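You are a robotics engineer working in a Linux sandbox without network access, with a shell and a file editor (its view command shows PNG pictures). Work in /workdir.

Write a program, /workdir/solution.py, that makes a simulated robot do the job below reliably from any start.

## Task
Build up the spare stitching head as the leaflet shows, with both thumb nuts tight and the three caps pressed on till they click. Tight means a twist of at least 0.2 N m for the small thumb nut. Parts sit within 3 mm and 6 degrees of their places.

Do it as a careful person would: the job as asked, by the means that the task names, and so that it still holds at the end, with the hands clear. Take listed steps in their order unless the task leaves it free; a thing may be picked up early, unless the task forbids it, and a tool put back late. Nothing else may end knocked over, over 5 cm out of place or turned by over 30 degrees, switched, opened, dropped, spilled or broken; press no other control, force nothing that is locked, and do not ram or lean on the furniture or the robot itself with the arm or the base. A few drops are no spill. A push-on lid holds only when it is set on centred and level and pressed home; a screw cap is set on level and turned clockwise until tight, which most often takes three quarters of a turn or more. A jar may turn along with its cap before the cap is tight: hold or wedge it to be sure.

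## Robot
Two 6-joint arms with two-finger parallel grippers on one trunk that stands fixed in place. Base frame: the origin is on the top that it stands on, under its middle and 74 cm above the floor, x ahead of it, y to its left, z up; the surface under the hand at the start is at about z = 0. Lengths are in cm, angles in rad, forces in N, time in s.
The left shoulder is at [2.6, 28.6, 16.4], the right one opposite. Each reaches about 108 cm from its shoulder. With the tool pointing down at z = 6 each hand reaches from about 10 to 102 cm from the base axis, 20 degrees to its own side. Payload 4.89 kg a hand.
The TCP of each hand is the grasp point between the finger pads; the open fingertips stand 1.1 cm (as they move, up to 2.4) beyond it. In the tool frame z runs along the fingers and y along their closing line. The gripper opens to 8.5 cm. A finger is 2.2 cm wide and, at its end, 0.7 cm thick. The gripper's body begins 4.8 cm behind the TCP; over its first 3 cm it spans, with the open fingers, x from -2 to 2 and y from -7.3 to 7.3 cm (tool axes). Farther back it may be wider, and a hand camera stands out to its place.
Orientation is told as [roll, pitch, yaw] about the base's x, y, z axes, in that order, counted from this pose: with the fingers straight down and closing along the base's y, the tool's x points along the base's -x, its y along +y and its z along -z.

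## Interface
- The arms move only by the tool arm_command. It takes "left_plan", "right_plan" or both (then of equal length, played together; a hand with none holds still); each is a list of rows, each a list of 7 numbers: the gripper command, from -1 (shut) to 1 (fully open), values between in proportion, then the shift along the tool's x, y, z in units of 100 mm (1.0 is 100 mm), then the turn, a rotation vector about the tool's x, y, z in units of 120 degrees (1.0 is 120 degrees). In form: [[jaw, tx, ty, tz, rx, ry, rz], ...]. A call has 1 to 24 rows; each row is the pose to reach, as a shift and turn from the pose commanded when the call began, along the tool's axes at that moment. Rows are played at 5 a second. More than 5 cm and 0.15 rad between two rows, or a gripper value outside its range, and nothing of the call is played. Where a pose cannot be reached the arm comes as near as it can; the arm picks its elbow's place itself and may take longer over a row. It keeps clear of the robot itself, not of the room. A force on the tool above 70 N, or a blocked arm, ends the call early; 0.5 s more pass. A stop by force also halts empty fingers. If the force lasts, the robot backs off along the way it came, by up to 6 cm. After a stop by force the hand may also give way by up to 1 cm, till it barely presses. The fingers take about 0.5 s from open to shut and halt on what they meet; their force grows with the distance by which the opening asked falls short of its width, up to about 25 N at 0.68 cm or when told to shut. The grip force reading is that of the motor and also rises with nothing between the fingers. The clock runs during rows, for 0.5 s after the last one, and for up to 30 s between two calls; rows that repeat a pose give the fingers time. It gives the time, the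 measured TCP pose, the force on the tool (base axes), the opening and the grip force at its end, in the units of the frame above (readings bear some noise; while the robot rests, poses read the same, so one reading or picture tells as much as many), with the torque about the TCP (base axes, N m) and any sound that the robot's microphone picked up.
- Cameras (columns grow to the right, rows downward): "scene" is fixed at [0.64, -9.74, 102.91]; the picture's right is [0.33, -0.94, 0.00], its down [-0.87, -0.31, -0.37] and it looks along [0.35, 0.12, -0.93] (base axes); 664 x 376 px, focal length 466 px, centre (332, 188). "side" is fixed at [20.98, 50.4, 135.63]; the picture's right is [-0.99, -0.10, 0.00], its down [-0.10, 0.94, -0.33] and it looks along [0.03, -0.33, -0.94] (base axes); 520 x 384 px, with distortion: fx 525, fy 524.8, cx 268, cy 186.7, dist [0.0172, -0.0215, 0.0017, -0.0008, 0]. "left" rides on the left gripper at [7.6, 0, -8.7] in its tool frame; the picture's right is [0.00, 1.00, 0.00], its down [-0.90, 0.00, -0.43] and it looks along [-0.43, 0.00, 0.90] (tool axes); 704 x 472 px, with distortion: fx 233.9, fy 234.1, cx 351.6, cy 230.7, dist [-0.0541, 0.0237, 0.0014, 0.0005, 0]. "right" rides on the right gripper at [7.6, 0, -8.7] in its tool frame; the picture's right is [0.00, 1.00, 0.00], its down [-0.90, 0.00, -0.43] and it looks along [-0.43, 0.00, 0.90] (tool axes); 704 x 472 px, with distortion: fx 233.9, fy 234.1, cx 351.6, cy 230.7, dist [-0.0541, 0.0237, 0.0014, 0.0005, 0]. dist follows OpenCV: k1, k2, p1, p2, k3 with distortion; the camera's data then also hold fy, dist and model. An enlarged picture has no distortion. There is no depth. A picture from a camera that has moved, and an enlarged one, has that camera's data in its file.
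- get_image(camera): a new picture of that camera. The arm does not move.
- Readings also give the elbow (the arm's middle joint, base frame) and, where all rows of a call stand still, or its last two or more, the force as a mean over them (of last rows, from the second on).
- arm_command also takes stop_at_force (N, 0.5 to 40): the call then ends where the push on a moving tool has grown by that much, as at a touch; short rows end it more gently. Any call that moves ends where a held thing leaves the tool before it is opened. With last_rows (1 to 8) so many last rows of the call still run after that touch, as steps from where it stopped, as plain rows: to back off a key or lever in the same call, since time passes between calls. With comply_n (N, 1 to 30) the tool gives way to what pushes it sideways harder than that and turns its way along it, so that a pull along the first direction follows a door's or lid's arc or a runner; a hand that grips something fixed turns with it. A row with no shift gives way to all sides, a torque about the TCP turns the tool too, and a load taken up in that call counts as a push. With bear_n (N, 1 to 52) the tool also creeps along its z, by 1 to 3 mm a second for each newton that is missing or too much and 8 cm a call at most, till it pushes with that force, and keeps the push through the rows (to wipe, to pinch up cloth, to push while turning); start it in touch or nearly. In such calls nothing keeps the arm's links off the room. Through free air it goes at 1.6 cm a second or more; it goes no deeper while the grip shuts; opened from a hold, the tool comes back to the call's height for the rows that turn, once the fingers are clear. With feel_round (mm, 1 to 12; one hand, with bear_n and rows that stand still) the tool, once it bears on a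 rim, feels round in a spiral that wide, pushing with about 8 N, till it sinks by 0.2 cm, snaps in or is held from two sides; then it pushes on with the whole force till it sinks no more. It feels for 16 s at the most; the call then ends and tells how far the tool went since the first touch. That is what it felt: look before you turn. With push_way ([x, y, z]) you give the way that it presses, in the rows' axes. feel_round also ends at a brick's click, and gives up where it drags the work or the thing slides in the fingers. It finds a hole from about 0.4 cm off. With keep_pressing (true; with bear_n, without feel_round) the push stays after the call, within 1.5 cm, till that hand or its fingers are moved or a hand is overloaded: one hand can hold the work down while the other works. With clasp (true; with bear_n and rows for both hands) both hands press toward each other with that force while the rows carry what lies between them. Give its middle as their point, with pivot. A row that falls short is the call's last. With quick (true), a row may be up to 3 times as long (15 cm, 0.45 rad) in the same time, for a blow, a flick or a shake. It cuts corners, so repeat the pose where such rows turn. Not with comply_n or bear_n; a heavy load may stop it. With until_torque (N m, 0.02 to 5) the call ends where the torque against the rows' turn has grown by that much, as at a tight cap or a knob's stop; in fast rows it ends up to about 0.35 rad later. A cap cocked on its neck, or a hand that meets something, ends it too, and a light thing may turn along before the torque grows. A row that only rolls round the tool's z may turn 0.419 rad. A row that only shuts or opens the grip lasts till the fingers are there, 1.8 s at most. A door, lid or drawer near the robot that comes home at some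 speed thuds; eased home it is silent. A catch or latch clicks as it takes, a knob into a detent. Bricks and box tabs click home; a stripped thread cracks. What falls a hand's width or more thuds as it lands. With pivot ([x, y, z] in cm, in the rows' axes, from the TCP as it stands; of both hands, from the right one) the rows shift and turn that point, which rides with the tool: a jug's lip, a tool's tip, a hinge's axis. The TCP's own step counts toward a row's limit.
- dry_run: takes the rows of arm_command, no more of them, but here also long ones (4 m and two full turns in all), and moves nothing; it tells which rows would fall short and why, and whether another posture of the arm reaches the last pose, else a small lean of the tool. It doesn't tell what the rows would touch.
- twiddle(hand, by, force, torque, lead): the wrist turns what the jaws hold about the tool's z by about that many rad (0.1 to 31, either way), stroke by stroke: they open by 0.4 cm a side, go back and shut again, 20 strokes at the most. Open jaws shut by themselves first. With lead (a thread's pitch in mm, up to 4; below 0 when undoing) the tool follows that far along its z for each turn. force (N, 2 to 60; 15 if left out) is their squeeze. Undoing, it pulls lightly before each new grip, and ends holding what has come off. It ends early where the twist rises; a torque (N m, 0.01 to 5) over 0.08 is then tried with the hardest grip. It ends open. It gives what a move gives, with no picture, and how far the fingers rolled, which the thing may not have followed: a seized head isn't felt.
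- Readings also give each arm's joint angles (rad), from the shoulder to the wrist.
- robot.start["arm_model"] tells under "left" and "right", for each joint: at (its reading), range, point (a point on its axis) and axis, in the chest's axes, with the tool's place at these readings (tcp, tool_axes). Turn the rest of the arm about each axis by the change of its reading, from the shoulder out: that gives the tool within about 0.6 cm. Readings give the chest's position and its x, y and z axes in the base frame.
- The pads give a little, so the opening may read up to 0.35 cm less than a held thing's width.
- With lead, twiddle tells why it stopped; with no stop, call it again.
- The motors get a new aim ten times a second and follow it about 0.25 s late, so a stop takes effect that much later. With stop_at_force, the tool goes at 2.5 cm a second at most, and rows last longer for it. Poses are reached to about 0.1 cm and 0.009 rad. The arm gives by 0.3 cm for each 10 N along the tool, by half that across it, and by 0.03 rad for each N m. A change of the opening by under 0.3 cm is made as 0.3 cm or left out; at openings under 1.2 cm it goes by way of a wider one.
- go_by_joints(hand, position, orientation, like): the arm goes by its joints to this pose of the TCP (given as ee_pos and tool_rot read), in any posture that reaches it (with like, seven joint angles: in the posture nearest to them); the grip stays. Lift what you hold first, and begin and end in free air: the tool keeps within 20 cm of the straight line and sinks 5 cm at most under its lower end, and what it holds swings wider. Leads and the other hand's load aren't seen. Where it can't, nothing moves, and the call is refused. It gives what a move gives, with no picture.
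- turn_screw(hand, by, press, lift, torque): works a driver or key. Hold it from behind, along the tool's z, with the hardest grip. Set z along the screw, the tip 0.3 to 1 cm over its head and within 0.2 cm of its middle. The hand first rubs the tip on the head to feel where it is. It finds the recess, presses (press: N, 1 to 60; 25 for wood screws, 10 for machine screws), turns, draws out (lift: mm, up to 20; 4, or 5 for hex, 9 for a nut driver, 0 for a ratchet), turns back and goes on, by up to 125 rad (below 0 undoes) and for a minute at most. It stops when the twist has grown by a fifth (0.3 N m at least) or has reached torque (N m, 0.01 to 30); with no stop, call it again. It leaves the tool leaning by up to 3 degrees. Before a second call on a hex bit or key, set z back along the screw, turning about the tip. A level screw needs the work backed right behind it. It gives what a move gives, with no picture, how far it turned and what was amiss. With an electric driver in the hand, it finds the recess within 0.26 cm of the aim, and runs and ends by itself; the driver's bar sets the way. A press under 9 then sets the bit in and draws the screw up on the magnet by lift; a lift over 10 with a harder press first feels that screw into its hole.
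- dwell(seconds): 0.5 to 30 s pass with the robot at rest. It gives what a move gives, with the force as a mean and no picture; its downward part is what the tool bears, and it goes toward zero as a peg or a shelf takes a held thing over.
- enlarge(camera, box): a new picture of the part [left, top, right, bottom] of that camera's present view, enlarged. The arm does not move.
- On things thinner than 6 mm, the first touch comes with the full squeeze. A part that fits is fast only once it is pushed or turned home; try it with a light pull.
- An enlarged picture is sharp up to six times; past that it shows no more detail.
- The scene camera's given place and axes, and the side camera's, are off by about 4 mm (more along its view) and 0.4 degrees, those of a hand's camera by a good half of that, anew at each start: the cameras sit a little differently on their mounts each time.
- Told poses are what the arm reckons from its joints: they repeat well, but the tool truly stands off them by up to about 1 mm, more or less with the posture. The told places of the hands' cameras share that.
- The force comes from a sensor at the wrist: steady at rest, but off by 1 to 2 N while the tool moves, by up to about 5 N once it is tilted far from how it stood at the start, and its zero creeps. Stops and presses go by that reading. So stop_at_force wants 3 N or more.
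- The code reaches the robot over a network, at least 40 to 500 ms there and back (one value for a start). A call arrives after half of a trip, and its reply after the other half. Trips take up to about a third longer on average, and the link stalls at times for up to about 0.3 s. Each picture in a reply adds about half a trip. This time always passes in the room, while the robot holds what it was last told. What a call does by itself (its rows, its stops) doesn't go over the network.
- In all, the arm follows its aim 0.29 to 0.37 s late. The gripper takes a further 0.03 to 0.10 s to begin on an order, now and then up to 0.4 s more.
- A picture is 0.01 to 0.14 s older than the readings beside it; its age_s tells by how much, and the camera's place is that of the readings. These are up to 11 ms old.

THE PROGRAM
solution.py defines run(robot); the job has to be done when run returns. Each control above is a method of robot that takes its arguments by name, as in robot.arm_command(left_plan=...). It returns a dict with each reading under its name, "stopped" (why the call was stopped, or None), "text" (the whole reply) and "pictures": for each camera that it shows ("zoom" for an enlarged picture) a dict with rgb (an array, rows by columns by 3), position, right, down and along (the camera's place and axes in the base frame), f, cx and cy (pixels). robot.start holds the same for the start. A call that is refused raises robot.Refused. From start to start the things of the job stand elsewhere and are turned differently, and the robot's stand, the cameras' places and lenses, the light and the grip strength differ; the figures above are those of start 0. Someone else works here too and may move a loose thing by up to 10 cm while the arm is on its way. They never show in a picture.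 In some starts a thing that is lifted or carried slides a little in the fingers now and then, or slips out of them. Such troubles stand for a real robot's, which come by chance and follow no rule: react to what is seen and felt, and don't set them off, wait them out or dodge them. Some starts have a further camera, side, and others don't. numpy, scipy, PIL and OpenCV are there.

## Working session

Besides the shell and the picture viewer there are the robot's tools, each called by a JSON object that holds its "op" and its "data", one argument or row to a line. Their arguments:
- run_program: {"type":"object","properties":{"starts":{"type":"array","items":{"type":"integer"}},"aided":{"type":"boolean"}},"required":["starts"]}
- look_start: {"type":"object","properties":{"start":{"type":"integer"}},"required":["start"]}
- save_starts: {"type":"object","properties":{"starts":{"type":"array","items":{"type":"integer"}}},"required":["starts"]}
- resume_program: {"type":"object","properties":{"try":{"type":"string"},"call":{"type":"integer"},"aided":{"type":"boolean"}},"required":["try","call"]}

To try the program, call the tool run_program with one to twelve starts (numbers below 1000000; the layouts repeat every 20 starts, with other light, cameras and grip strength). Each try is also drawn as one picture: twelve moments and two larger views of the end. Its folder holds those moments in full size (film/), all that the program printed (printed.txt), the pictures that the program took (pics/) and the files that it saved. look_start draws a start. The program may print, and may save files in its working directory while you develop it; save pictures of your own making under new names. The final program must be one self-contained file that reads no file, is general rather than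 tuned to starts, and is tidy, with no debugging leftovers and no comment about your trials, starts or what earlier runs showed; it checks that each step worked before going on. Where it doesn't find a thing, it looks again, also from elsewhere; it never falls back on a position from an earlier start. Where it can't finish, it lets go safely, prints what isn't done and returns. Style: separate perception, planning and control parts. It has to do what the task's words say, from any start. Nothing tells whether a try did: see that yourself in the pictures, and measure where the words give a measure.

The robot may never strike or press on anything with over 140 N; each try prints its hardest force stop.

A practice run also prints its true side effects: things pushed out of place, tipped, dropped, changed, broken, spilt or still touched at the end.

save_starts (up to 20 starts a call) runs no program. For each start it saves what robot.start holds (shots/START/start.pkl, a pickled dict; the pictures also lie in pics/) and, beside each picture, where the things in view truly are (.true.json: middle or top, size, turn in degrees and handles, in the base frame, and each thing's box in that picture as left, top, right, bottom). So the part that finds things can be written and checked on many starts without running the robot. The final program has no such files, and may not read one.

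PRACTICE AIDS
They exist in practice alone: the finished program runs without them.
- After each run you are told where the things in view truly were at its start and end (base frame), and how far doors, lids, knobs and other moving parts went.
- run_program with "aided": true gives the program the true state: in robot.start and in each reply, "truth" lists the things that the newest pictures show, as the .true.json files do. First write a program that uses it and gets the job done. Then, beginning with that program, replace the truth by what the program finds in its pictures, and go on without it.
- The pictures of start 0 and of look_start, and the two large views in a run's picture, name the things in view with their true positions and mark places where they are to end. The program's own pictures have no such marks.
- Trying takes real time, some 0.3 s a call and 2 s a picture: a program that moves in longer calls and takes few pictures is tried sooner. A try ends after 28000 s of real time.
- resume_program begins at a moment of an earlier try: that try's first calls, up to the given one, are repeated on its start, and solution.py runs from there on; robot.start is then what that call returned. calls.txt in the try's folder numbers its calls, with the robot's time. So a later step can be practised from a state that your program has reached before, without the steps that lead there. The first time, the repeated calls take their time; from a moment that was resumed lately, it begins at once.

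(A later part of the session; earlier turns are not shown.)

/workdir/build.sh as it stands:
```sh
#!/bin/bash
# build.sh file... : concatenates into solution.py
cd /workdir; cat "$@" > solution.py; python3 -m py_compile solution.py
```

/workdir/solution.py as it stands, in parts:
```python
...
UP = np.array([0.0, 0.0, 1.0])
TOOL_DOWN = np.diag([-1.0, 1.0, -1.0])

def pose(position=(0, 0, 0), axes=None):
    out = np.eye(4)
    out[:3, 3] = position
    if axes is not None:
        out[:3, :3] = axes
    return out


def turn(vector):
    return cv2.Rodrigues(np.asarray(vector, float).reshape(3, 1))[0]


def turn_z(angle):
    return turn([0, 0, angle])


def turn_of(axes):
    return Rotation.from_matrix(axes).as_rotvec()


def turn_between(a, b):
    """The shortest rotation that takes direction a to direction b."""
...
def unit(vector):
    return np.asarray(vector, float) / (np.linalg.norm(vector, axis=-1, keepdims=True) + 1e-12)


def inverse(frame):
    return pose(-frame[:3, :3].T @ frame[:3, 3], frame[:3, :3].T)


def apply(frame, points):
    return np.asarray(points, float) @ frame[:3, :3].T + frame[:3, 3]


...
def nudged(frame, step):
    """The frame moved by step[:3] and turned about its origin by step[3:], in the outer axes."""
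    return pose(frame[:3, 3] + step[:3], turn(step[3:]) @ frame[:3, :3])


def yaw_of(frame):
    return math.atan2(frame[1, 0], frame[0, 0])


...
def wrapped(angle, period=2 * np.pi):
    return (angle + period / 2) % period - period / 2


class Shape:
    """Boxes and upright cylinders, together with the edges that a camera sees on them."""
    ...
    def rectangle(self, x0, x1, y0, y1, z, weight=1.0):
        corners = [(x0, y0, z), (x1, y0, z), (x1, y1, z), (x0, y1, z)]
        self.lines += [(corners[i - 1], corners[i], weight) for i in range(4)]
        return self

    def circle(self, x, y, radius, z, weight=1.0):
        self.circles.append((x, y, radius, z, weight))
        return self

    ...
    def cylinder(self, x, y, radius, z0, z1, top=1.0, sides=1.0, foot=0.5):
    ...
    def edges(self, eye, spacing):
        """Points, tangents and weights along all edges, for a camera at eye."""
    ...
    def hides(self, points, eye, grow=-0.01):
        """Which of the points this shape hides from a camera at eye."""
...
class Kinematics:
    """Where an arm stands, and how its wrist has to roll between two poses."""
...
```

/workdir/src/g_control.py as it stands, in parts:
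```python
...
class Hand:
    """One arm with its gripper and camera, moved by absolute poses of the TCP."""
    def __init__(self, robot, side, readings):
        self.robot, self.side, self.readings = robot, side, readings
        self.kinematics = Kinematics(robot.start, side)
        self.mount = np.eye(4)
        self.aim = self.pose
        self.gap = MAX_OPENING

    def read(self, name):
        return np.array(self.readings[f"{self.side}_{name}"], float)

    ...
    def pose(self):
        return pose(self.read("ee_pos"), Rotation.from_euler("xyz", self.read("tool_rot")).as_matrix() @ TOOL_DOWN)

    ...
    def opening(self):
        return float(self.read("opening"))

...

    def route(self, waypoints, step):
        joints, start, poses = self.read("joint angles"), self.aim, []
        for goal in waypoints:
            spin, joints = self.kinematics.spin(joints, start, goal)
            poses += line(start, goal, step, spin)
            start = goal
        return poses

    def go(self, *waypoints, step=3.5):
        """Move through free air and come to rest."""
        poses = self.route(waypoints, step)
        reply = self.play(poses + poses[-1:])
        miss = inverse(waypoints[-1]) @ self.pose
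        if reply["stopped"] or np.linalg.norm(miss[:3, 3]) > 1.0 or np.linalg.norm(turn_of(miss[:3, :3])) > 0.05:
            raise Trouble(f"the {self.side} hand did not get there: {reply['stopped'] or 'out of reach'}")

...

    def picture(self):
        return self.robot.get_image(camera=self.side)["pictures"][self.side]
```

View /workdir/v/a.png

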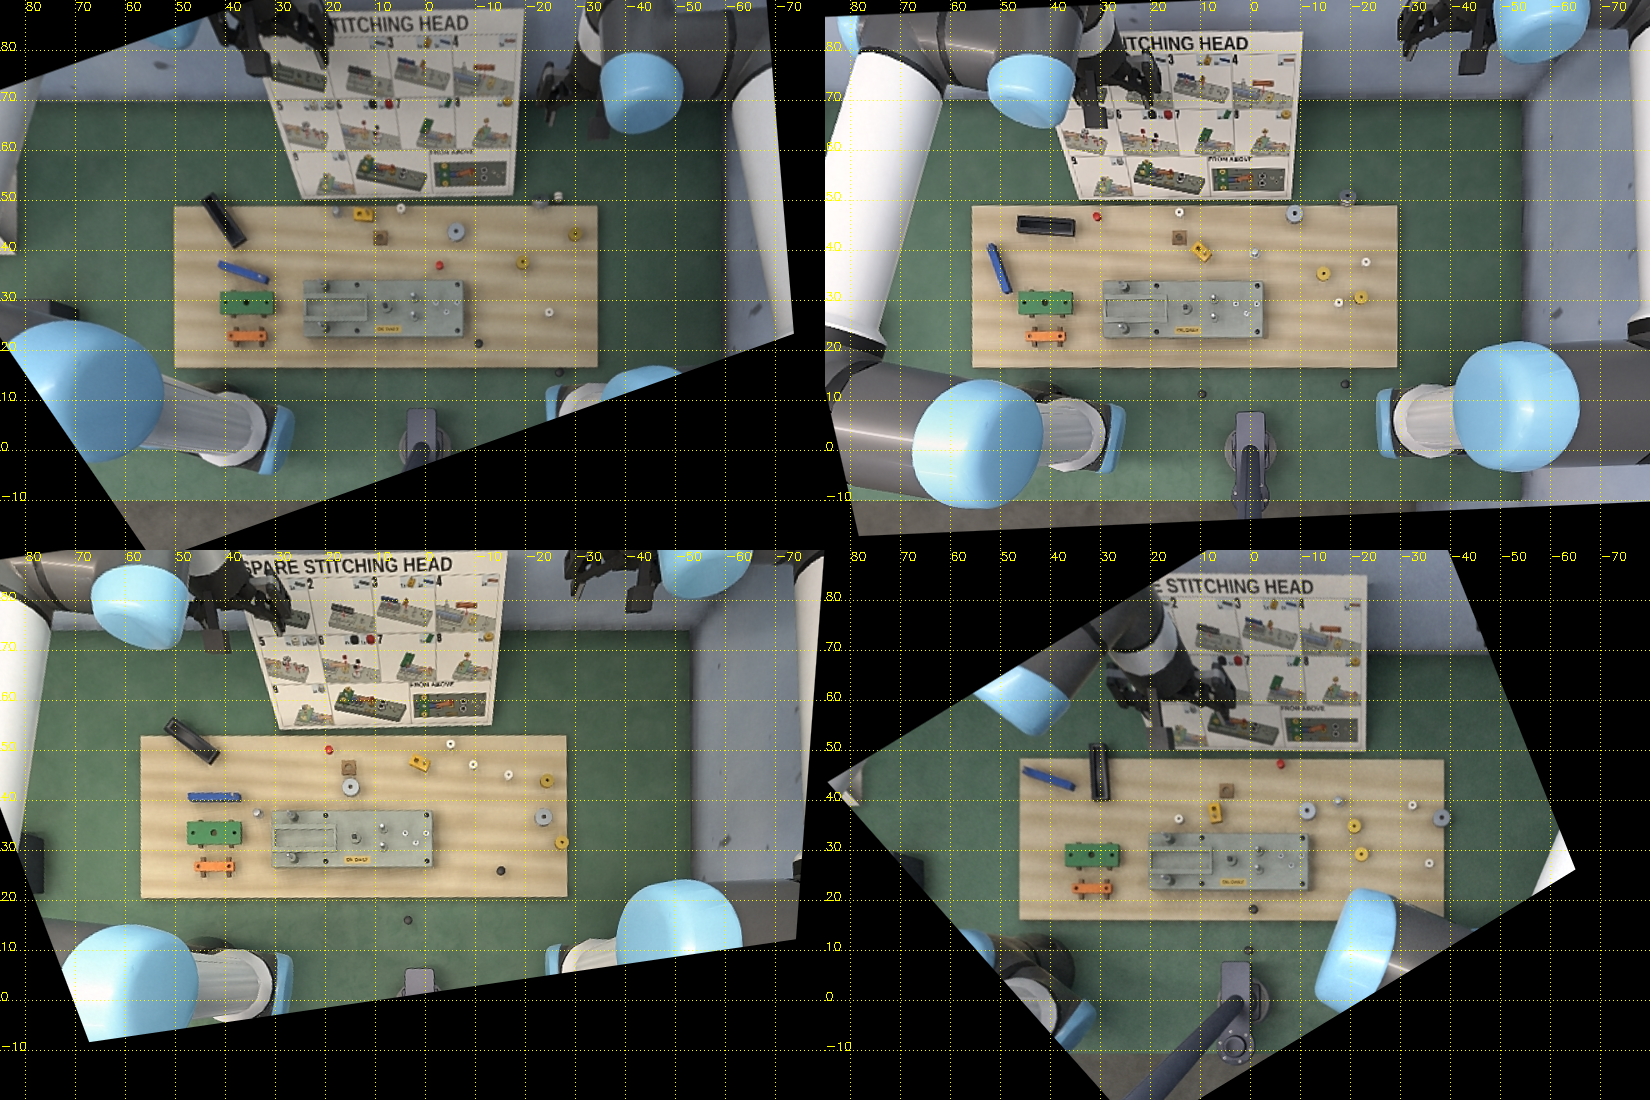

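```bash
cd /workdir; cat > src/c_models.py <<'E'


# ======================================================================================
# Models: the gripper, the head's body and its parts (origin in the middle of the foot)
# ======================================================================================

MAX_OPENING = 8.53
BOARD_TOP = 1.2
BOARD_SIZE = (32.0, 84.0)
STUDS = [(-11.0, 4.0), (-11.0, -4.0)]
FEED_PINS = [(6.0, 1.75), (6.0, -1.75)]
WIRE_PINS = [(12.2, -0.9), (10.2, 0.9), (14.2, 0.9)]
SHAFT = (0.7, 0.0)
CRANK_HOLE = (0.0, -0.75)
CRANK_PIN = (0.0, 0.95)
DRIVER_PIN = (4.15, 0.0)


def finger_reach(gap):
    """How far the fingertips stand beyond the TCP at this opening."""
    return math.sqrt(5.75 ** 2 - (3.7 - (MAX_OPENING - gap) / 2) ** 2) - 3.32


def gripper_shape(gap):
    """Fingers, linkage, palm and camera in the tool frame."""
    tip, pad = finger_reach(gap), gap / 2
    shape = Shape()
    for inner, outer, half, z0, z1 in ((pad, pad + 0.75, 1.1, tip - 1.4, tip),
                                       (pad, pad + 1.5, 1.1, tip - 3.75, tip - 1.4),
                                       (pad, pad + 3.2, 1.4, -4.8, tip - 3.3),
                                       (min(pad, 1.0), pad + 1.6, 2.0, -4.8, tip - 3.9)):
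        shape.box(-half, half, inner, outer, z0, z1).box(-half, half, -outer, -inner, z0, z1)
    span = 6.4 + 0.9 * gap / MAX_OPENING
    return shape.box(-2.0, 2.0, -span, span, -7.8, -4.8).cylinder(0, 0, 4.2, -20.0, -6.3)


def body_shape():
    shape = Shape().box(-15.5, 15.5, -5.5, 5.5, 0, 3.0, top=0, sides=0, foot=0)
    for x0, x1, y0, y1 in ((-15.1, -2.95, 1.675, 2.66), (-15.1, -2.95, -2.66, -1.675),
                           (-15.1, -14.6, -1.7, 1.7), (-3.45, -2.95, -1.7, 1.7)):
        shape.box(x0, x1, y0, y1, 3.0, 3.53, top=0, sides=0, foot=0)
    shape.rectangle(-15.09, -2.95, -2.655, 2.655, 3.53, 0.5).rectangle(-14.585, -3.445, -1.675, 1.675, 3.53, 0.5)
    shape.rectangle(-1.5, 3.5, -4.8, -3.4, 3.0)
    for x, y in STUDS:
        shape.cylinder(x, y, 0.8, 3.0, 5.25, foot=0).cylinder(x, y, 0.295, 5.25, 7.5, top=0, foot=0).circle(x, y, 0.2, 7.6)
        shape.circle(-5.0, 1.1 * y, 0.51, 3.04).circle(14.3, 1.1 * y, 0.51, 3.04)
    for x, y in FEED_PINS:
        shape.cylinder(x, y, 0.9, 3.0, 3.6, foot=0).cylinder(x, y, 0.4, 3.6, 5.7, top=0, foot=0).circle(x, y, 0.3, 5.82)
    for x, y in WIRE_PINS:
        shape.cylinder(x, y, 0.5, 3.0, 3.3, foot=0).cylinder(x, y, 0.25, 3.3, 4.7, top=0, foot=0).circle(x, y, 0.145, 4.8)
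    return shape.cylinder(*SHAFT, 1.1, 3.0, 4.0, foot=0).box(0.325, 1.075, -0.375, 0.375, 4.0, 5.12, top=0.5, foot=0)


def with_pin(shape, at, z0, z1):
    return shape.cylinder(*at, 0.3, z0, z1 - 0.1, top=0, foot=0).circle(*at, 0.2, z1)


def ring_shape(radius, height, bore, bevel=0.0):
    shape = Shape().cylinder(0, 0, radius, 0, height, top=0, foot=0)
    shape.circle(0, 0, radius, bevel, 0.5).circle(0, 0, radius - bevel, height).circle(0, 0, bore, height)
    if bevel:
        shape.circle(0, 0, radius, height - bevel, 0.3)
    return shape.circle(0, 0, bore, 0)


def cap_shape(radius, bore):
    shape = Shape().cylinder(0, 0, radius, 0, 1.1, foot=1.0)
    return shape.circle(0, 0, bore, 0)


@dataclass
class Kind:
    """One sort of part."""
    name: str
    count: int
    colour: str
    shape: Shape
    height: float        # of what the fingers hold, above the foot
    width: float         # between the fingers
    turns: int           # how often it repeats in a full turn; 0 if it is round
    flips: bool = False  # whether it is the same upside down


KINDS = {kind.name: kind for kind in (
    Kind("bender bar", 1, "black", Shape().box(-5.5, 5.5, -1.6, 1.6, 0, 1.4).rectangle(-5.1, 5.1, -0.74, 0.74, 1.4),
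         1.4, 3.2, 2),
    Kind("crank arm", 1, "yellow", with_pin(Shape().box(-1.09, 1.09, -1.845, 1.845, 0, 1.19), CRANK_PIN, 1.2, 2.8)
         .rectangle(-0.44, 0.44, -1.19, -0.31, 1.19), 1.2, 2.2, 1),
    Kind("driver bar", 1, "blue", with_pin(Shape().box(-4.88, 4.88, -0.67, 0.67, 0, 1.75), DRIVER_PIN, 1.75, 2.9),
         1.75, 1.35, 1),
    Kind("drive link", 1, "orange", Shape().box(-3.82, 3.82, -0.88, 0.88, 0, 0.8).circle(-2.93, 0, 0.38, 0.8)
         .circle(2.93, 0, 0.38, 0.8), 0.8, 1.8, 2, True),
    Kind("wire roller", 3, "white", ring_shape(0.8, 1.2, 0.295), 1.2, 1.6, 0, True),
    Kind("feed roller", 2, "steel", ring_shape(1.7, 1.4, 0.45, 0.1), 1.4, 3.4, 0, True),
    Kind("crank cap", 1, "red", cap_shape(0.745, 0.33), 1.2, 1.5, 0),
    Kind("roller cap", 2, "black", cap_shape(0.845, 0.43), 1.2, 1.7, 0),
    Kind("face plate", 1, "green", Shape().box(-5.2, 5.2, -2.19, 2.19, 0, 0.8).circle(-4.0, 0, 0.39, 0.8)
         .circle(4.0, 0, 0.39, 0.8).circle(0, 0, 0.66, 0.8), 0.8, 4.4, 2, True),
    Kind("thumb nut", 2, "yellow", ring_shape(1.29, 1.4, 0.32), 1.4, 2.6, 0, True),
    Kind("wire swivel", 1, "steel", Shape().cylinder(0, 0, 0.58, 0, 0.78, top=0).cylinder(0, 0, 1.0, 0.78, 1.07)
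         .cylinder(0, 0, 0.7, 1.07, 2.3, top=0, foot=0.3).circle(0, 0, 0.62, 2.4), 2.4, 1.4, 0))}
BODY = body_shape()
E
cat > src/d_fit.py <<'E'


# ======================================================================================
# Perception: fitting models to the edges in pictures
# ======================================================================================

class View:
    """A picture without distortion, with its camera's place and the gripper that stands in it."""

    def __init__(self, picture, mount, tool, gap):
        self.matrix = np.array([[picture["f"], 0, picture["cx"]], [0, picture.get("fy", picture["f"]), picture["cy"]],
                                [0, 0, 1]])
        self.rgb = np.ascontiguousarray(picture["rgb"])
        if "dist" in picture:
            self.rgb = cv2.undistort(self.rgb, self.matrix, np.array(picture["dist"], float))
        left, _, right = np.linalg.svd(np.column_stack([picture["right"], picture["down"], picture["along"]]))
        self.told = pose(picture["position"], left @ right)
        self.camera = self.told @ mount
        self.tool, self.gripper = tool, gripper_shape(gap)
        self.smoothed = {}

    @property
    def eye(self):
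        return self.camera[:3, 3]

    def project(self, points):
        rays = (np.asarray(points, float) - self.eye) @ self.camera[:3, :3] @ self.matrix.T
        return rays[..., :2] / np.maximum(rays[..., 2:], 1e-3)

    def contains(self, pixels, margin=0):
        return ((pixels >= margin) & (pixels <= np.array(self.rgb.shape[1::-1]) - 1 - margin)).all(-1)

    def scale(self, point):
        """Pixels to the cm at this point."""
        return self.matrix[0, 0] / max((point - self.eye) @ self.camera[:3, 2], 1.0)

    def sample(self, pixels, blur):
        if blur not in self.smoothed:
            self.smoothed[blur] = cv2.GaussianBlur(self.rgb.astype(np.float32), (0, 0), blur)
        flat = pixels.reshape(len(pixels), -1, 2).astype(np.float32)
        values = cv2.remap(self.smoothed[blur], flat, None, cv2.INTER_LINEAR, borderMode=cv2.BORDER_REPLICATE)
        return values.reshape(*pixels.shape[:-1], 3)

    def outline(self, shape, frame, others=(), spacing=0.12):
        """The model's edge points in sight: in the base frame, as pixels, with their normals and weights."""
        eye = apply(inverse(frame), self.eye)
        points, tangents, weights = shape.edges(eye, spacing)
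        keep = (weights > 0) & ~shape.hides(points, eye)
        points, tangents, weights = apply(frame, points[keep]), tangents[keep] @ frame[:3, :3].T, weights[keep]
        pixels = self.project(points)
        keep = self.contains(pixels, 4)
        for other, place in [(self.gripper, self.tool), *others]:
            back = inverse(place)
            keep[keep] = ~other.hides(apply(back, points[keep]), apply(back, self.eye), 0.04)
        points, pixels = points[keep], pixels[keep]
        along = (self.project(points + 0.01 * tangents[keep]) - pixels) / 0.01
        length = np.linalg.norm(along, axis=1)
        weights = weights[keep] * np.minimum(1.0, length / self.scale(frame[:3, 3]))
        return points, pixels, unit(along[:, ::-1] * [-1, 1]), weights

    def contrast(self, pixels, normals, reach, stride=1.0):
        """How sharply the colour changes across each edge, at offsets from -reach to reach strides."""
        offsets = np.arange(-reach - 1, reach + 2) * stride
        across = pixels[:, None] + offsets[:, None] * normals[:, None]
        along = (normals[:, ::-1] * [-1.5, 1.5] * stride)[:, None]
        profile = sum(self.sample(across + k * along, max(0.9, 0.7 * stride)) for k in (-1, 0, 1)) / 3
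        change = np.linalg.norm(profile[:, 2:] - profile[:, :-2], axis=2)
        return change / (0.5 * (profile[:, 2:] + profile[:, :-2]).mean(2) + 40)

    def nearest_edges(self, pixels, normals, radius):
        """The offset along each normal to the likeliest edge within the radius, and how clear that edge is."""
        stride = max(1, int(radius / 8))
        reach = math.ceil(radius / stride) + 1
        contrast = self.contrast(pixels, normals, reach, stride)
        before, here, after = contrast[:, :-2], contrast[:, 1:-1], contrast[:, 2:]
        offsets = np.arange(1 - reach, reach)
        merit = np.sqrt(here) * (here >= before) * (here > after) * np.exp(-(offsets / reach) ** 2)
        rows, best = np.arange(len(pixels)), merit.argmax(1)
        a, b, c = before[rows, best], here[rows, best], after[rows, best]
        fraction = np.clip(0.5 * (a - c) / np.minimum(a - 2 * b + c, -1e-6), -0.5, 0.5)
        return (offsets[best] + fraction) * stride, clarity(b) * (merit.max(1) > 0)

    def leverage(self, points, normals):
        """How many pixels each edge moves along its normal for a cm of the point, in base axes."""
        local = (points - self.eye) @ self.camera[:3, :3]
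        depth = local[:, 2:]
        slope = np.hstack([normals, -(normals * local[:, :2]).sum(1, keepdims=True) / depth])
        return (slope * self.matrix[0, 0] / depth) @ self.camera[:3, :3].T


def clarity(contrast):
    return contrast ** 2 / (contrast ** 2 + 0.05 ** 2)


def robust_step(slopes, offsets, weights, stiffness, drift, tolerance):
    """Least squares with a prior, in which offsets far beyond the tolerance lose their say."""
    step = np.zeros(slopes.shape[1])
    for width in (2.0, 1.4, 1.0, 1.0):
        trust = weights / (1 + ((offsets - slopes @ step) / (width * tolerance)) ** 2) ** 2
        step = np.linalg.solve(slopes.T @ (slopes * trust[:, None]) + np.diag(stiffness),
                               slopes.T @ (trust * offsets) - stiffness * drift)
    return step


def fit(shape, frame, views, spread, radii=(0.3, 0.2, 0.1, 0.05, 0.03), others=(), spacing=0.12):
    """The pose near frame at which the shape's edges lie on those in the views.

    spread tells how far it may stray (three shifts and three turns, base axes); radii are in cm.
    """
    start, stiffness = frame, 1 / np.square(spread)
    for radius in radii:
        slopes, offsets, weights, tolerances = [], [], [], []
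        for view in views:
            points, pixels, normals, weight = view.outline(shape, frame, others, spacing)
            if len(points) < 6:
                continue
            reach = max(2.5, radius * view.scale(frame[:3, 3]))
            offset, clear = view.nearest_edges(pixels, normals, reach)
            lever = view.leverage(points, normals)
            slopes.append(np.hstack([lever, np.cross(points - frame[:3, 3], lever)]))
            offsets.append(offset)
            weights.append(weight * clear * 0.2)
            tolerances.append(np.full(len(points), reach / 2.5))
        if not slopes:
            break
        drift = np.concatenate([frame[:3, 3] - start[:3, 3], turn_of(frame[:3, :3] @ start[:3, :3].T)])
        frame = nudged(frame, robust_step(np.vstack(slopes), np.concatenate(offsets), np.concatenate(weights),
                                          stiffness, drift, np.concatenate(tolerances)))
    return frame


def support(shape, frame, views, others=(), spacing=0.12):
    """The share of the shape's edges that the views bear out, and the length of edge in sight."""
    found = total = 0.0
    for view in views:
        _, pixels, normals, weights = view.outline(shape, frame, others, spacing)
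        if len(pixels):
            slack = max(1.5, 0.025 * view.scale(frame[:3, 3]))
            offsets, clear = view.nearest_edges(pixels, normals, 2 * slack)
            found += weights @ (clear * np.exp(-(offsets / slack) ** 4))
            total += weights.sum()
    return found / max(total, 1e-6), total * spacing


def calibrate(views, body, mount):
    """Fit the camera's place on its hand together with the body's pose, from views at several turns of the wrist."""
    stiffness = 1 / np.square([2, 2, 0.01, 0.001, 0.001, 0.2, 0.3, 0.3, 0.3, 0.006, 0.006, 0.006])
    for radius in (0.5, 0.4, 0.3, 0.2, 0.15, 0.1, 0.07, 0.05, 0.04):
        slopes, offsets, weights = [], [], []
        for view in views:
            view.camera = view.told @ mount
            points, pixels, normals, weight = view.outline(BODY, body, spacing=0.2)
            reach = max(2.5, radius * view.scale(body[:3, 3]))
            offset, clear = view.nearest_edges(pixels, normals, reach)
            lever, axes = view.leverage(points, normals), view.told[:3, :3]
            slopes.append(np.hstack([lever, np.cross(points - body[:3, 3], lever), -lever @ axes,
                                     -np.cross(points - view.eye, lever) @ axes]))
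            offsets.append(offset)
            weights.append(weight * clear * 0.2)
        drift = np.concatenate([np.zeros(6), mount[:3, 3], turn_of(mount[:3, :3])])
        step = robust_step(np.vstack(slopes), np.concatenate(offsets), np.concatenate(weights), stiffness, drift,
                           reach / 2.5)
        body, mount = nudged(body, step[:6]), nudged(mount, step[6:])
    for view in views:
        view.camera = view.told @ mount
    return body, mount
E
cat > src/f_kin.py <<'E'


# ======================================================================================
# Planning: the arms' reach
# ======================================================================================

def tool_pose(position, yaw, lean=(0.0, 0.0)):
    """The tool pointing down, turned by yaw, then leant by a level rotation vector."""
    return pose(position, turn([lean[0], lean[1], 0.0]) @ turn_z(yaw) @ TOOL_DOWN)


def yaw_and_lean(tool):
    swing = turn_between(-UP, tool[:3, 2])
    return yaw_of(swing.T @ tool[:3, :3] @ TOOL_DOWN), turn_of(swing)[:2]


def line(start, goal, step, extra_spin=0.0):
    """Poses on the straight way from start to goal, no more than a row apart."""
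    (yaw, lean), (end_yaw, end_lean) = yaw_and_lean(start), yaw_and_lean(goal)
    spin = wrapped(end_yaw - yaw) + extra_spin
    shift = goal[:3, 3] - start[:3, 3]
    count = max(1, math.ceil(np.linalg.norm(shift) / step), math.ceil((abs(spin) + math.dist(lean, end_lean)) / 0.14))
    return [tool_pose(start[:3, 3] + shift * t, yaw + spin * t, lean + (end_lean - lean) * t)
            for t in np.arange(1, count + 1) / count]


class Arm:
    """The links of one arm, elbow up, as they follow from the tool's pose."""

    def __init__(self, start, side):
        model = start["arm_model"][side]
        points, across = np.array(model["point"]) + start["chest position"], np.array(model["axis"][1])
        in_plane = points - np.outer(points @ across, across)
        self.sign = 1.0 if side == "left" else -1.0
        self.base = points[0]
        self.offset = abs((points[5] - points[0]) @ across)
        self.upper, self.fore = math.dist(in_plane[1], in_plane[3]), math.dist(in_plane[3], in_plane[4])
        self.knuckle = abs((points[6] - points[5]) @ model["axis"][5])
        self.length = (np.array(model["tcp"]) + start["chest position"] - points[5]) @ model["tool_axes"][2]

    def axes(self, heading):
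        """Forward and inward directions of the arm's plane."""
        cos, sin = math.cos(heading), math.sin(heading)
        return np.array([cos, sin, 0.0]), self.sign * np.array([sin, -cos, 0.0])

    def stance(self, inward_turn, radius, height):
        """The pose with the tool down and the wrist unrolled, given by the swing of the arm."""
        forward, inward = self.axes(-self.sign * inward_turn)
        place = self.base + radius * forward + self.offset * inward
        return tool_pose([*place[:2], height], -self.sign * inward_turn)

    def wrist(self, tool):
        """The wrist's middle, the arm's heading and the direction of the short link to the wrist."""
        centre = tool[:3, 3] - self.length * tool[:3, 2]
        dx, dy = (centre - self.base)[:2]
        heading = math.atan2(dy, dx) + self.sign * math.asin(min(1.0, self.offset / math.hypot(dx, dy)))
        return centre, heading, self.sign * np.cross(self.axes(heading)[1], tool[:3, 2])

    def roll(self, tool):
        """The angle of the last joint."""
        link = self.wrist(tool)[2]
        return -self.sign * math.atan2(link @ tool[:3, 1], -link @ tool[:3, 0])

    def balls(self, tool):
        """Spheres (x, y, z, radius) round the elbow and wrist; None if the pose is out of reach."""
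        centre, heading, link = self.wrist(tool)
        forward, inward = self.axes(heading)
        end = centre - self.knuckle * unit(link) - self.offset * inward
        span = math.dist(end, self.base)
        if not 16.0 < span < self.upper + self.fore - 1.0 or np.linalg.norm(link) < 0.3:
            return None
        lift = math.atan2((end - self.base) @ forward, end[2] - self.base[2])
        lift -= math.acos((span ** 2 + self.upper ** 2 - self.fore ** 2) / (2 * span * self.upper))
        elbow = self.base + self.upper * (math.sin(lift) * forward + math.cos(lift) * UP)
        return np.array([[*(elbow - 1.5 * inward), 6.5], [*(elbow + 14 * inward), 6.5], [*(elbow + end) / 2, 4.8],
                         [*(end - 2 * inward), 4.8], [*(end + self.offset * inward), 5.5], [*centre, 6.0]])

    def route(self, start, waypoints, step):
        """Poses along straight lines, with the wrist rolling the way that keeps it in its range."""
        poses = []
        for goal in waypoints:
            leg = line(start, goal, step)
            rolls = np.unwrap([self.roll(frame) for frame in [start, *leg]])
            excess = self.roll(goal) - rolls[-1]
            poses += line(start, goal, step, self.sign * excess) if abs(excess) > 1 else leg
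            start = goal
        return poses
E
python3 - <<'E'
import re
s=open('/workdir/src/g_control.py').read()
s=s.replace("self.kinematics = Kinematics(robot.start, side)","self.arm = Arm(robot.start, side)")
i=s.index("    def route(self");j=s.index("    def go(self")
s=s[:i]+s[j:]
s=s.replace("poses = self.route(waypoints, step)","poses = self.arm.route(self.aim, waypoints, step)")
i=s.index("    def picture(self")
s=s[:i]+'''    def can_go(self, *waypoints):
        """Whether the robot itself sees nothing in the way of this route."""
        poses = self.arm.route(self.aim, waypoints, 4.0)
        picks = np.unique(np.linspace(0, len(poses) - 1, 20).round().astype(int))
        return "fall short" not in self.robot.dry_run(**{f"{self.side}_plan": self.rows([poses[i] for i in picks])})["text"]

    def view(self, picture):
        return View(picture, self.mount, self.pose, self.opening)

    def look(self):
        return self.view(self.robot.get_image(camera=self.side)["pictures"][self.side])

    def look_at(self, point, zoom):
        """An enlarged picture with the point as near to its middle as can be."""
        x, y, z = apply(inverse(self.pose @ self.camera @ self.mount), point)
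        ray = np.array([x, y]) / max(z, 1.0)
        pixel = ray * (1 + self.lens["dist"][0] * min(ray @ ray, 1.0)) * self.lens["f"] + [self.lens["cx"], self.lens["cy"]]
        size = np.array(self.lens["rgb"].shape[1::-1])
        corner = np.clip(pixel - size / zoom / 2, 0, size - size / zoom)
        box = [int(value) for value in (*corner, *(corner + size / zoom))]
        return self.view(self.robot.enlarge(camera=self.side, box=box)["pictures"]["zoom"])
'''
s=s.replace("        self.mount = np.eye(4)\n","""        self.mount = np.eye(4)
        self.lens = robot.start["pictures"][side]
        self.camera = inverse(self.pose) @ self.view(self.lens).told
""")
open('/workdir/src/g_control.py','w').write(s)
E
cat > exp/t1.py <<'E'
def run(robot):
    import pickle
    rd=dict(robot.start);L=Hand(robot,'left',rd);R=Hand(robot,'right',rd)
    log=[];truth={}
    class Rec:
        def __getattr__(s,n):
            def f(**k):
                d=getattr(robot,n)(**k)
                for t in d.get('truth') or []:
                    if not any(t['name']==u[0] and math.dist(t['centre'],u[1])<.6 for u in truth): truth[t['name'],tuple(t['centre'])]=t
                s.last=d;return d
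            return f
    rec=Rec();L.robot=R.robot=rec
    def keep(tag,H,v):
        log.append((tag,H.side,list(rec.last['pictures'].values())[0],H.pose,H.opening))
    def park(H):
        H.go(H.arm.stance(.45,47,42),H.arm.stance(1.05,37,64))
    def station(H,p,i):
        H.go(tool_pose(p,0,(0,.33)));keep(('wide',i),H,H.look())
        for dx in (-12,12):
            for dy in (-20,20):
                keep(('tile',i),H,H.look_at([p[0]-4.4+dx,p[1]+dy,1],3.3))
    body=[t for t in robot.start['truth'] if 'body' in t['name']][0]
    def cal(H):
        h=H.arm.wrist(tool_pose(body['centre'],0))[1]
        for k,dy in ((0,0),(1.5,-5),(2.7,5),(-1.5,5)):
            g=tool_pose([body['centre'][0],body['centre'][1]+dy,15],h+k);H.go(g)
            keep('cal',H,H.look_at([*g[:2,3],4],2.0))
    def ok(H,g):
        for f in H.arm.route(H.aim,[g],4):
            b=H.arm.balls(f)
            if b is None or (b[:,1]-b[:,3]).min()<body['centre'][1]-66: return False
        return H.can_go(g)
    done=set()
    def close(H):
        for key,t in list(truth.items()):
            P=np.array(t['centre'])
            if 'body' in key[0] or key in done or (H is R and P[1]>15 and key[0][:5] not in ('bronz','green')): continue
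            for yaw in (0,1.5,-1.5):
                a=tool_pose([P[0],P[1],13.5],yaw+.6);b=tool_pose([P[0],P[1],13.5],yaw-.2);a=a@pose([0,3,0])
                if ok(H,a):
                    H.go(a)
                    if not ok(H,b): continue
                    z=3.2 if max(t['size'])>5 else 6
                    keep(('close',key),H,H.look_at(P,z));H.go(b);keep(('close',key),H,H.look_at(P,z));done.add(key);break
            if key not in done: H.go(H.arm.stance(.5,50,18))
    L.go(L.arm.stance(.1,47,42));R.go(R.arm.stance(.1,47,42))
    park(L);station(R,[40,-14,42],0);R.go(R.arm.stance(.5,50,18));cal(R);close(R);R.go(R.arm.stance(.5,50,18));park(R)
    L.go(L.arm.stance(.45,47,42));station(L,[40,28,42],1);station(L,[20,3,42],2);L.go(L.arm.stance(.5,50,18));cal(L);close(L)
    print('missed',[k for k in truth if k not in done and 'body' not in k[0]],len(truth))
    pickle.dump((log,truth),open('log.pkl','wb'))
E
./build.sh src/{a_head,b_geometry,c_models,d_fit,f_kin,g_control}.py exp/t1.py
python3 - <<'E'
exec(open('/workdir/solution.py').read())
import pickle
d=pickle.load(open('/workdir/shots/0/start.pkl','rb'))
for s in('left','right'):
    a=Arm(d,s);print(a.__dict__);T=pose(d[s+'_ee_pos'],TOOL_DOWN);print(a.roll(T),d[s+'_joint angles'],a.balls(T)[:2],d[s+'_elbow']);print(a.stance(1.05,37,64)[:3,3],a.balls(a.stance(1.05,37,64))[0])
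E
```

```text
{'sign': 1.0, 'base': array([ 6.  , 42.  , 16.39]), 'offset': np.float64(13.403413), 'upper': 42.50346232610936, 'fore': 39.191633034064914, 'knuckle': np.float64(9.997407999999997), 'length': np.float64(24.2046)}
0.25006486681028445 [0.25, 0.086, 0.0, 1.538, 1.625, 1.571, 0.251] [[ 9.90907515 42.54973232 58.73632494  6.5       ]
 [ 6.07333961 27.53183856 58.73632494  6.5       ]] [9.3, 40.41, 58.79]
[12.78369703  3.2361904  64.        ] [ 7.79854209 41.8792189  58.8817047   6.5       ]
{'sign': -1.0, 'base': array([  6.  , -42.  ,  16.39]), 'offset': np.float64(13.398920000000002), 'upper': 42.502313897114625, 'fore': 39.19575742343773, 'knuckle': np.float64(9.993022999999999), 'length': np.float64(24.206207)}
0.06453458094786896 [0.065, -0.082, 0.0, 1.869, 1.787, 1.571, 0.065] [[  2.62843331 -43.72101417  58.74997326   6.5       ]
 [  1.62884148 -28.25327949  58.74997326   6.5       ]] [2.5, -41.48, 58.78]
[12.78759437 -3.23842599 64.        ] [  7.79919446 -41.87808161  58.88052508   6.5       ]
```

{"op": "run_program", "data": {
  "starts": [101,107],
  "aided": true
}}

```text
start 101: the program crashed; ended at 98 s after 93 calls; force stops 0; side effects: none; picture: runs/008_start101/film.png
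truly, at the start (base frame, cm): stitching head body middle [32.1, 13.0, 5.0], turned -90.0 degrees; black bender bar middle [51.1, 43.0, 1.9], turned 177.0 degrees; blue driver bar middle [39.9, 46.4, 2.7], turned 78.0 degrees; yellow crank arm middle [41.6, 10.3, 2.6], turned 1.0 degrees; bronze drive link middle [27.1, 40.0, 2.3], turned -90.0 degrees; steel feed roller middle [48.7, -5.0, 1.9], turned 69.0 degrees; steel feed roller middle [37.7, -19.3, 1.9], turned -87.0 degrees; white wire roller middle [48.8, 2.4, 1.8], turned -25.0 degrees; white wire roller middle [48.8, -9.6, 1.8], turned -1.0 degrees; white wire roller middle [52.5, -13.7, 1.8], turned -129.0 degrees; green face plate middle [33.6, 40.0, 2.3], turned -90.0 degrees; wire swivel middle [50.3, 32.7, 2.4], turned 120.0 degrees; red crank cap middle [40.1, -4.8, 1.8], turned 147.0 degrees; black roller cap middle [13.5, 8.5, 0.6], turned -158.0 degrees; small thumb nut middle [33.7, -6.3, 1.9], turned 39.0 degrees; black roller cap middle [17.2, 9.0, 0.6], turned 129.0 degrees
truly, at the end (base frame, cm): stitching head body middle [32.1, 13.0, 5.0], turned -90.0 degrees; black bender bar middle [51.1, 43.0, 1.9], turned 177.0 degrees; blue driver bar middle [39.9, 46.4, 2.7], turned 78.0 degrees; yellow crank arm middle [41.6, 10.3, 2.6], turned 1.0 degrees; bronze drive link middle [27.1, 40.0, 2.3], turned -90.0 degrees; steel feed roller middle [48.7, -5.0, 1.9], turned 69.0 degrees; steel feed roller middle [37.7, -19.3, 1.9], turned -87.0 degrees; white wire roller middle [48.8, 2.4, 1.8], turned -25.0 degrees; white wire roller middle [48.8, -9.6, 1.8], turned -1.0 degrees; white wire roller middle [52.5, -13.7, 1.8], turned -129.0 degrees; green face plate middle [33.6, 40.0, 2.3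], turned -90.0 degrees; wire swivel middle [50.3, 32.7, 2.4], turned 120.0 degrees; red crank cap middle [40.1, -4.8, 1.8], turned 147.0 degrees; black roller cap middle [13.5, 8.5, 0.6], turned -158.0 degrees; small thumb nut middle [33.7, -6.3, 1.9], turned 39.0 degrees; black roller cap middle [17.2, 9.0, 0.6], turned 129.0 degrees
Traceback (most recent call last):
  File "solution.py", line 680, in run
    park(L);station(R,[40,-14,42],0);R.go(R.arm.stance(.5,50,18));cal(R);close(R);R.go(R.arm.stance(.5,50,18));park(R)
                                                                                                               ~~~~^^^
  File "solution.py", line 649, in park
    H.go(H.arm.stance(.45,47,42),H.arm.stance(1.05,37,64))
    ~~~~^^^^^^^^^^^^^^^^^^^^^^^^^^^^^^^^^^^^^^^^^^^^^^^^^^
  File "solution.py", line 606, in go
    raise Trouble(f"the {self.side} hand did not get there: {reply['stopped'] or 'out of reach'}")
<run_path>.Trouble: the right hand did not get there: out of reach

start 107: the program crashed; ended at 98 s after 88 calls; force stops 0; side effects: none; picture: runs/008_start107/film.png
truly, at the start (base frame, cm): stitching head body middle [32.1, 3.0, 5.0], turned -90.0 degrees; black bender bar middle [44.1, 26.8, 1.9], turned -4.0 degrees; blue driver bar middle [42.5, 36.9, 2.7], turned -84.0 degrees; yellow crank arm middle [43.2, -12.7, 2.6], turned 67.0 degrees; bronze drive link middle [27.1, 30.0, 2.3], turned -90.0 degrees; steel feed roller middle [49.0, -8.1, 1.9], turned -170.0 degrees; steel feed roller middle [34.5, -24.5, 1.9], turned 174.0 degrees; white wire roller middle [44.8, -2.7, 1.8], turned -37.0 degrees; white wire roller middle [40.4, -28.3, 1.8], turned 21.0 degrees; white wire roller middle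 [44.8, -33.5, 1.8], turned -172.0 degrees; green face plate middle [33.6, 30.0, 2.3], turned -90.0 degrees; wire swivel middle [44.4, 19.2, 2.4], turned -162.0 degrees; red crank cap middle [52.2, -18.5, 1.8], turned 170.0 degrees; black roller cap middle [5.1, -21.4, 0.6], turned 75.0 degrees; small thumb nut middle [44.1, -23.9, 1.9], turned 145.0 degrees; black roller cap middle [19.8, -20.2, 0.8], turned -90.0 degrees
truly, at the end (base frame, cm): stitching head body middle [32.1, 3.0, 5.0], turned -90.0 degrees; black bender bar middle [44.1, 26.8, 1.9], turned -4.0 degrees; blue driver bar middle [42.5, 36.9, 2.7], turned -84.0 degrees; yellow crank arm middle [43.2, -12.7, 2.6], turned 67.0 degrees; bronze drive link middle [27.1, 30.0, 2.3], turned -90.0 degrees; steel feed roller middle [49.0, -8.1, 1.9], turned -170.0 degrees; steel feed roller middle [34.5, -24.5, 1.9], turned 174.0 degrees; white wire roller middle [44.8, -2.7, 1.8], turned -37.0 degrees; white wire roller middle [40.4, -28.3, 1.8], turned 21.0 degrees; white wire roller middle [44.8, -33.5, 1.8], turned -172.0 degrees; green face plate middle [33.6, 30.0, 2.3], turned -90.0 degrees; wire swivel middle [44.4, 19.2, 2.4], turned -162.0 degrees; red crank cap middle [52.2, -18.5, 1.8], turned 170.0 degrees; black roller cap middle [5.1, -21.4, 0.6], turned 75.0 degrees; small thumb nut middle [44.1, -23.9, 1.9], turned 145.0 degrees; black roller cap middle [19.8, -20.2, 0.8], turned -90.0 degrees
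Traceback (most recent call last):
  File "solution.py", line 680, in run
    park(L);station(R,[40,-14,42],0);R.go(R.arm.stance(.5,50,18));cal(R);close(R);R.go(R.arm.stance(.5,50,18));park(R)
                                                                                                               ~~~~^^^
  File "solution.py", line 649, in park
    H.go(H.arm.stance(.45,47,42),H.arm.stance(1.05,37,64))
    ~~~~^^^^^^^^^^^^^^^^^^^^^^^^^^^^^^^^^^^^^^^^^^^^^^^^^^
  File "solution.py", line 606, in go
    raise Trouble(f"the {self.side} hand did not get there: {reply['stopped'] or 'out of reach'}")
<run_path>.Trouble: the right hand did not get there: out of reach
```

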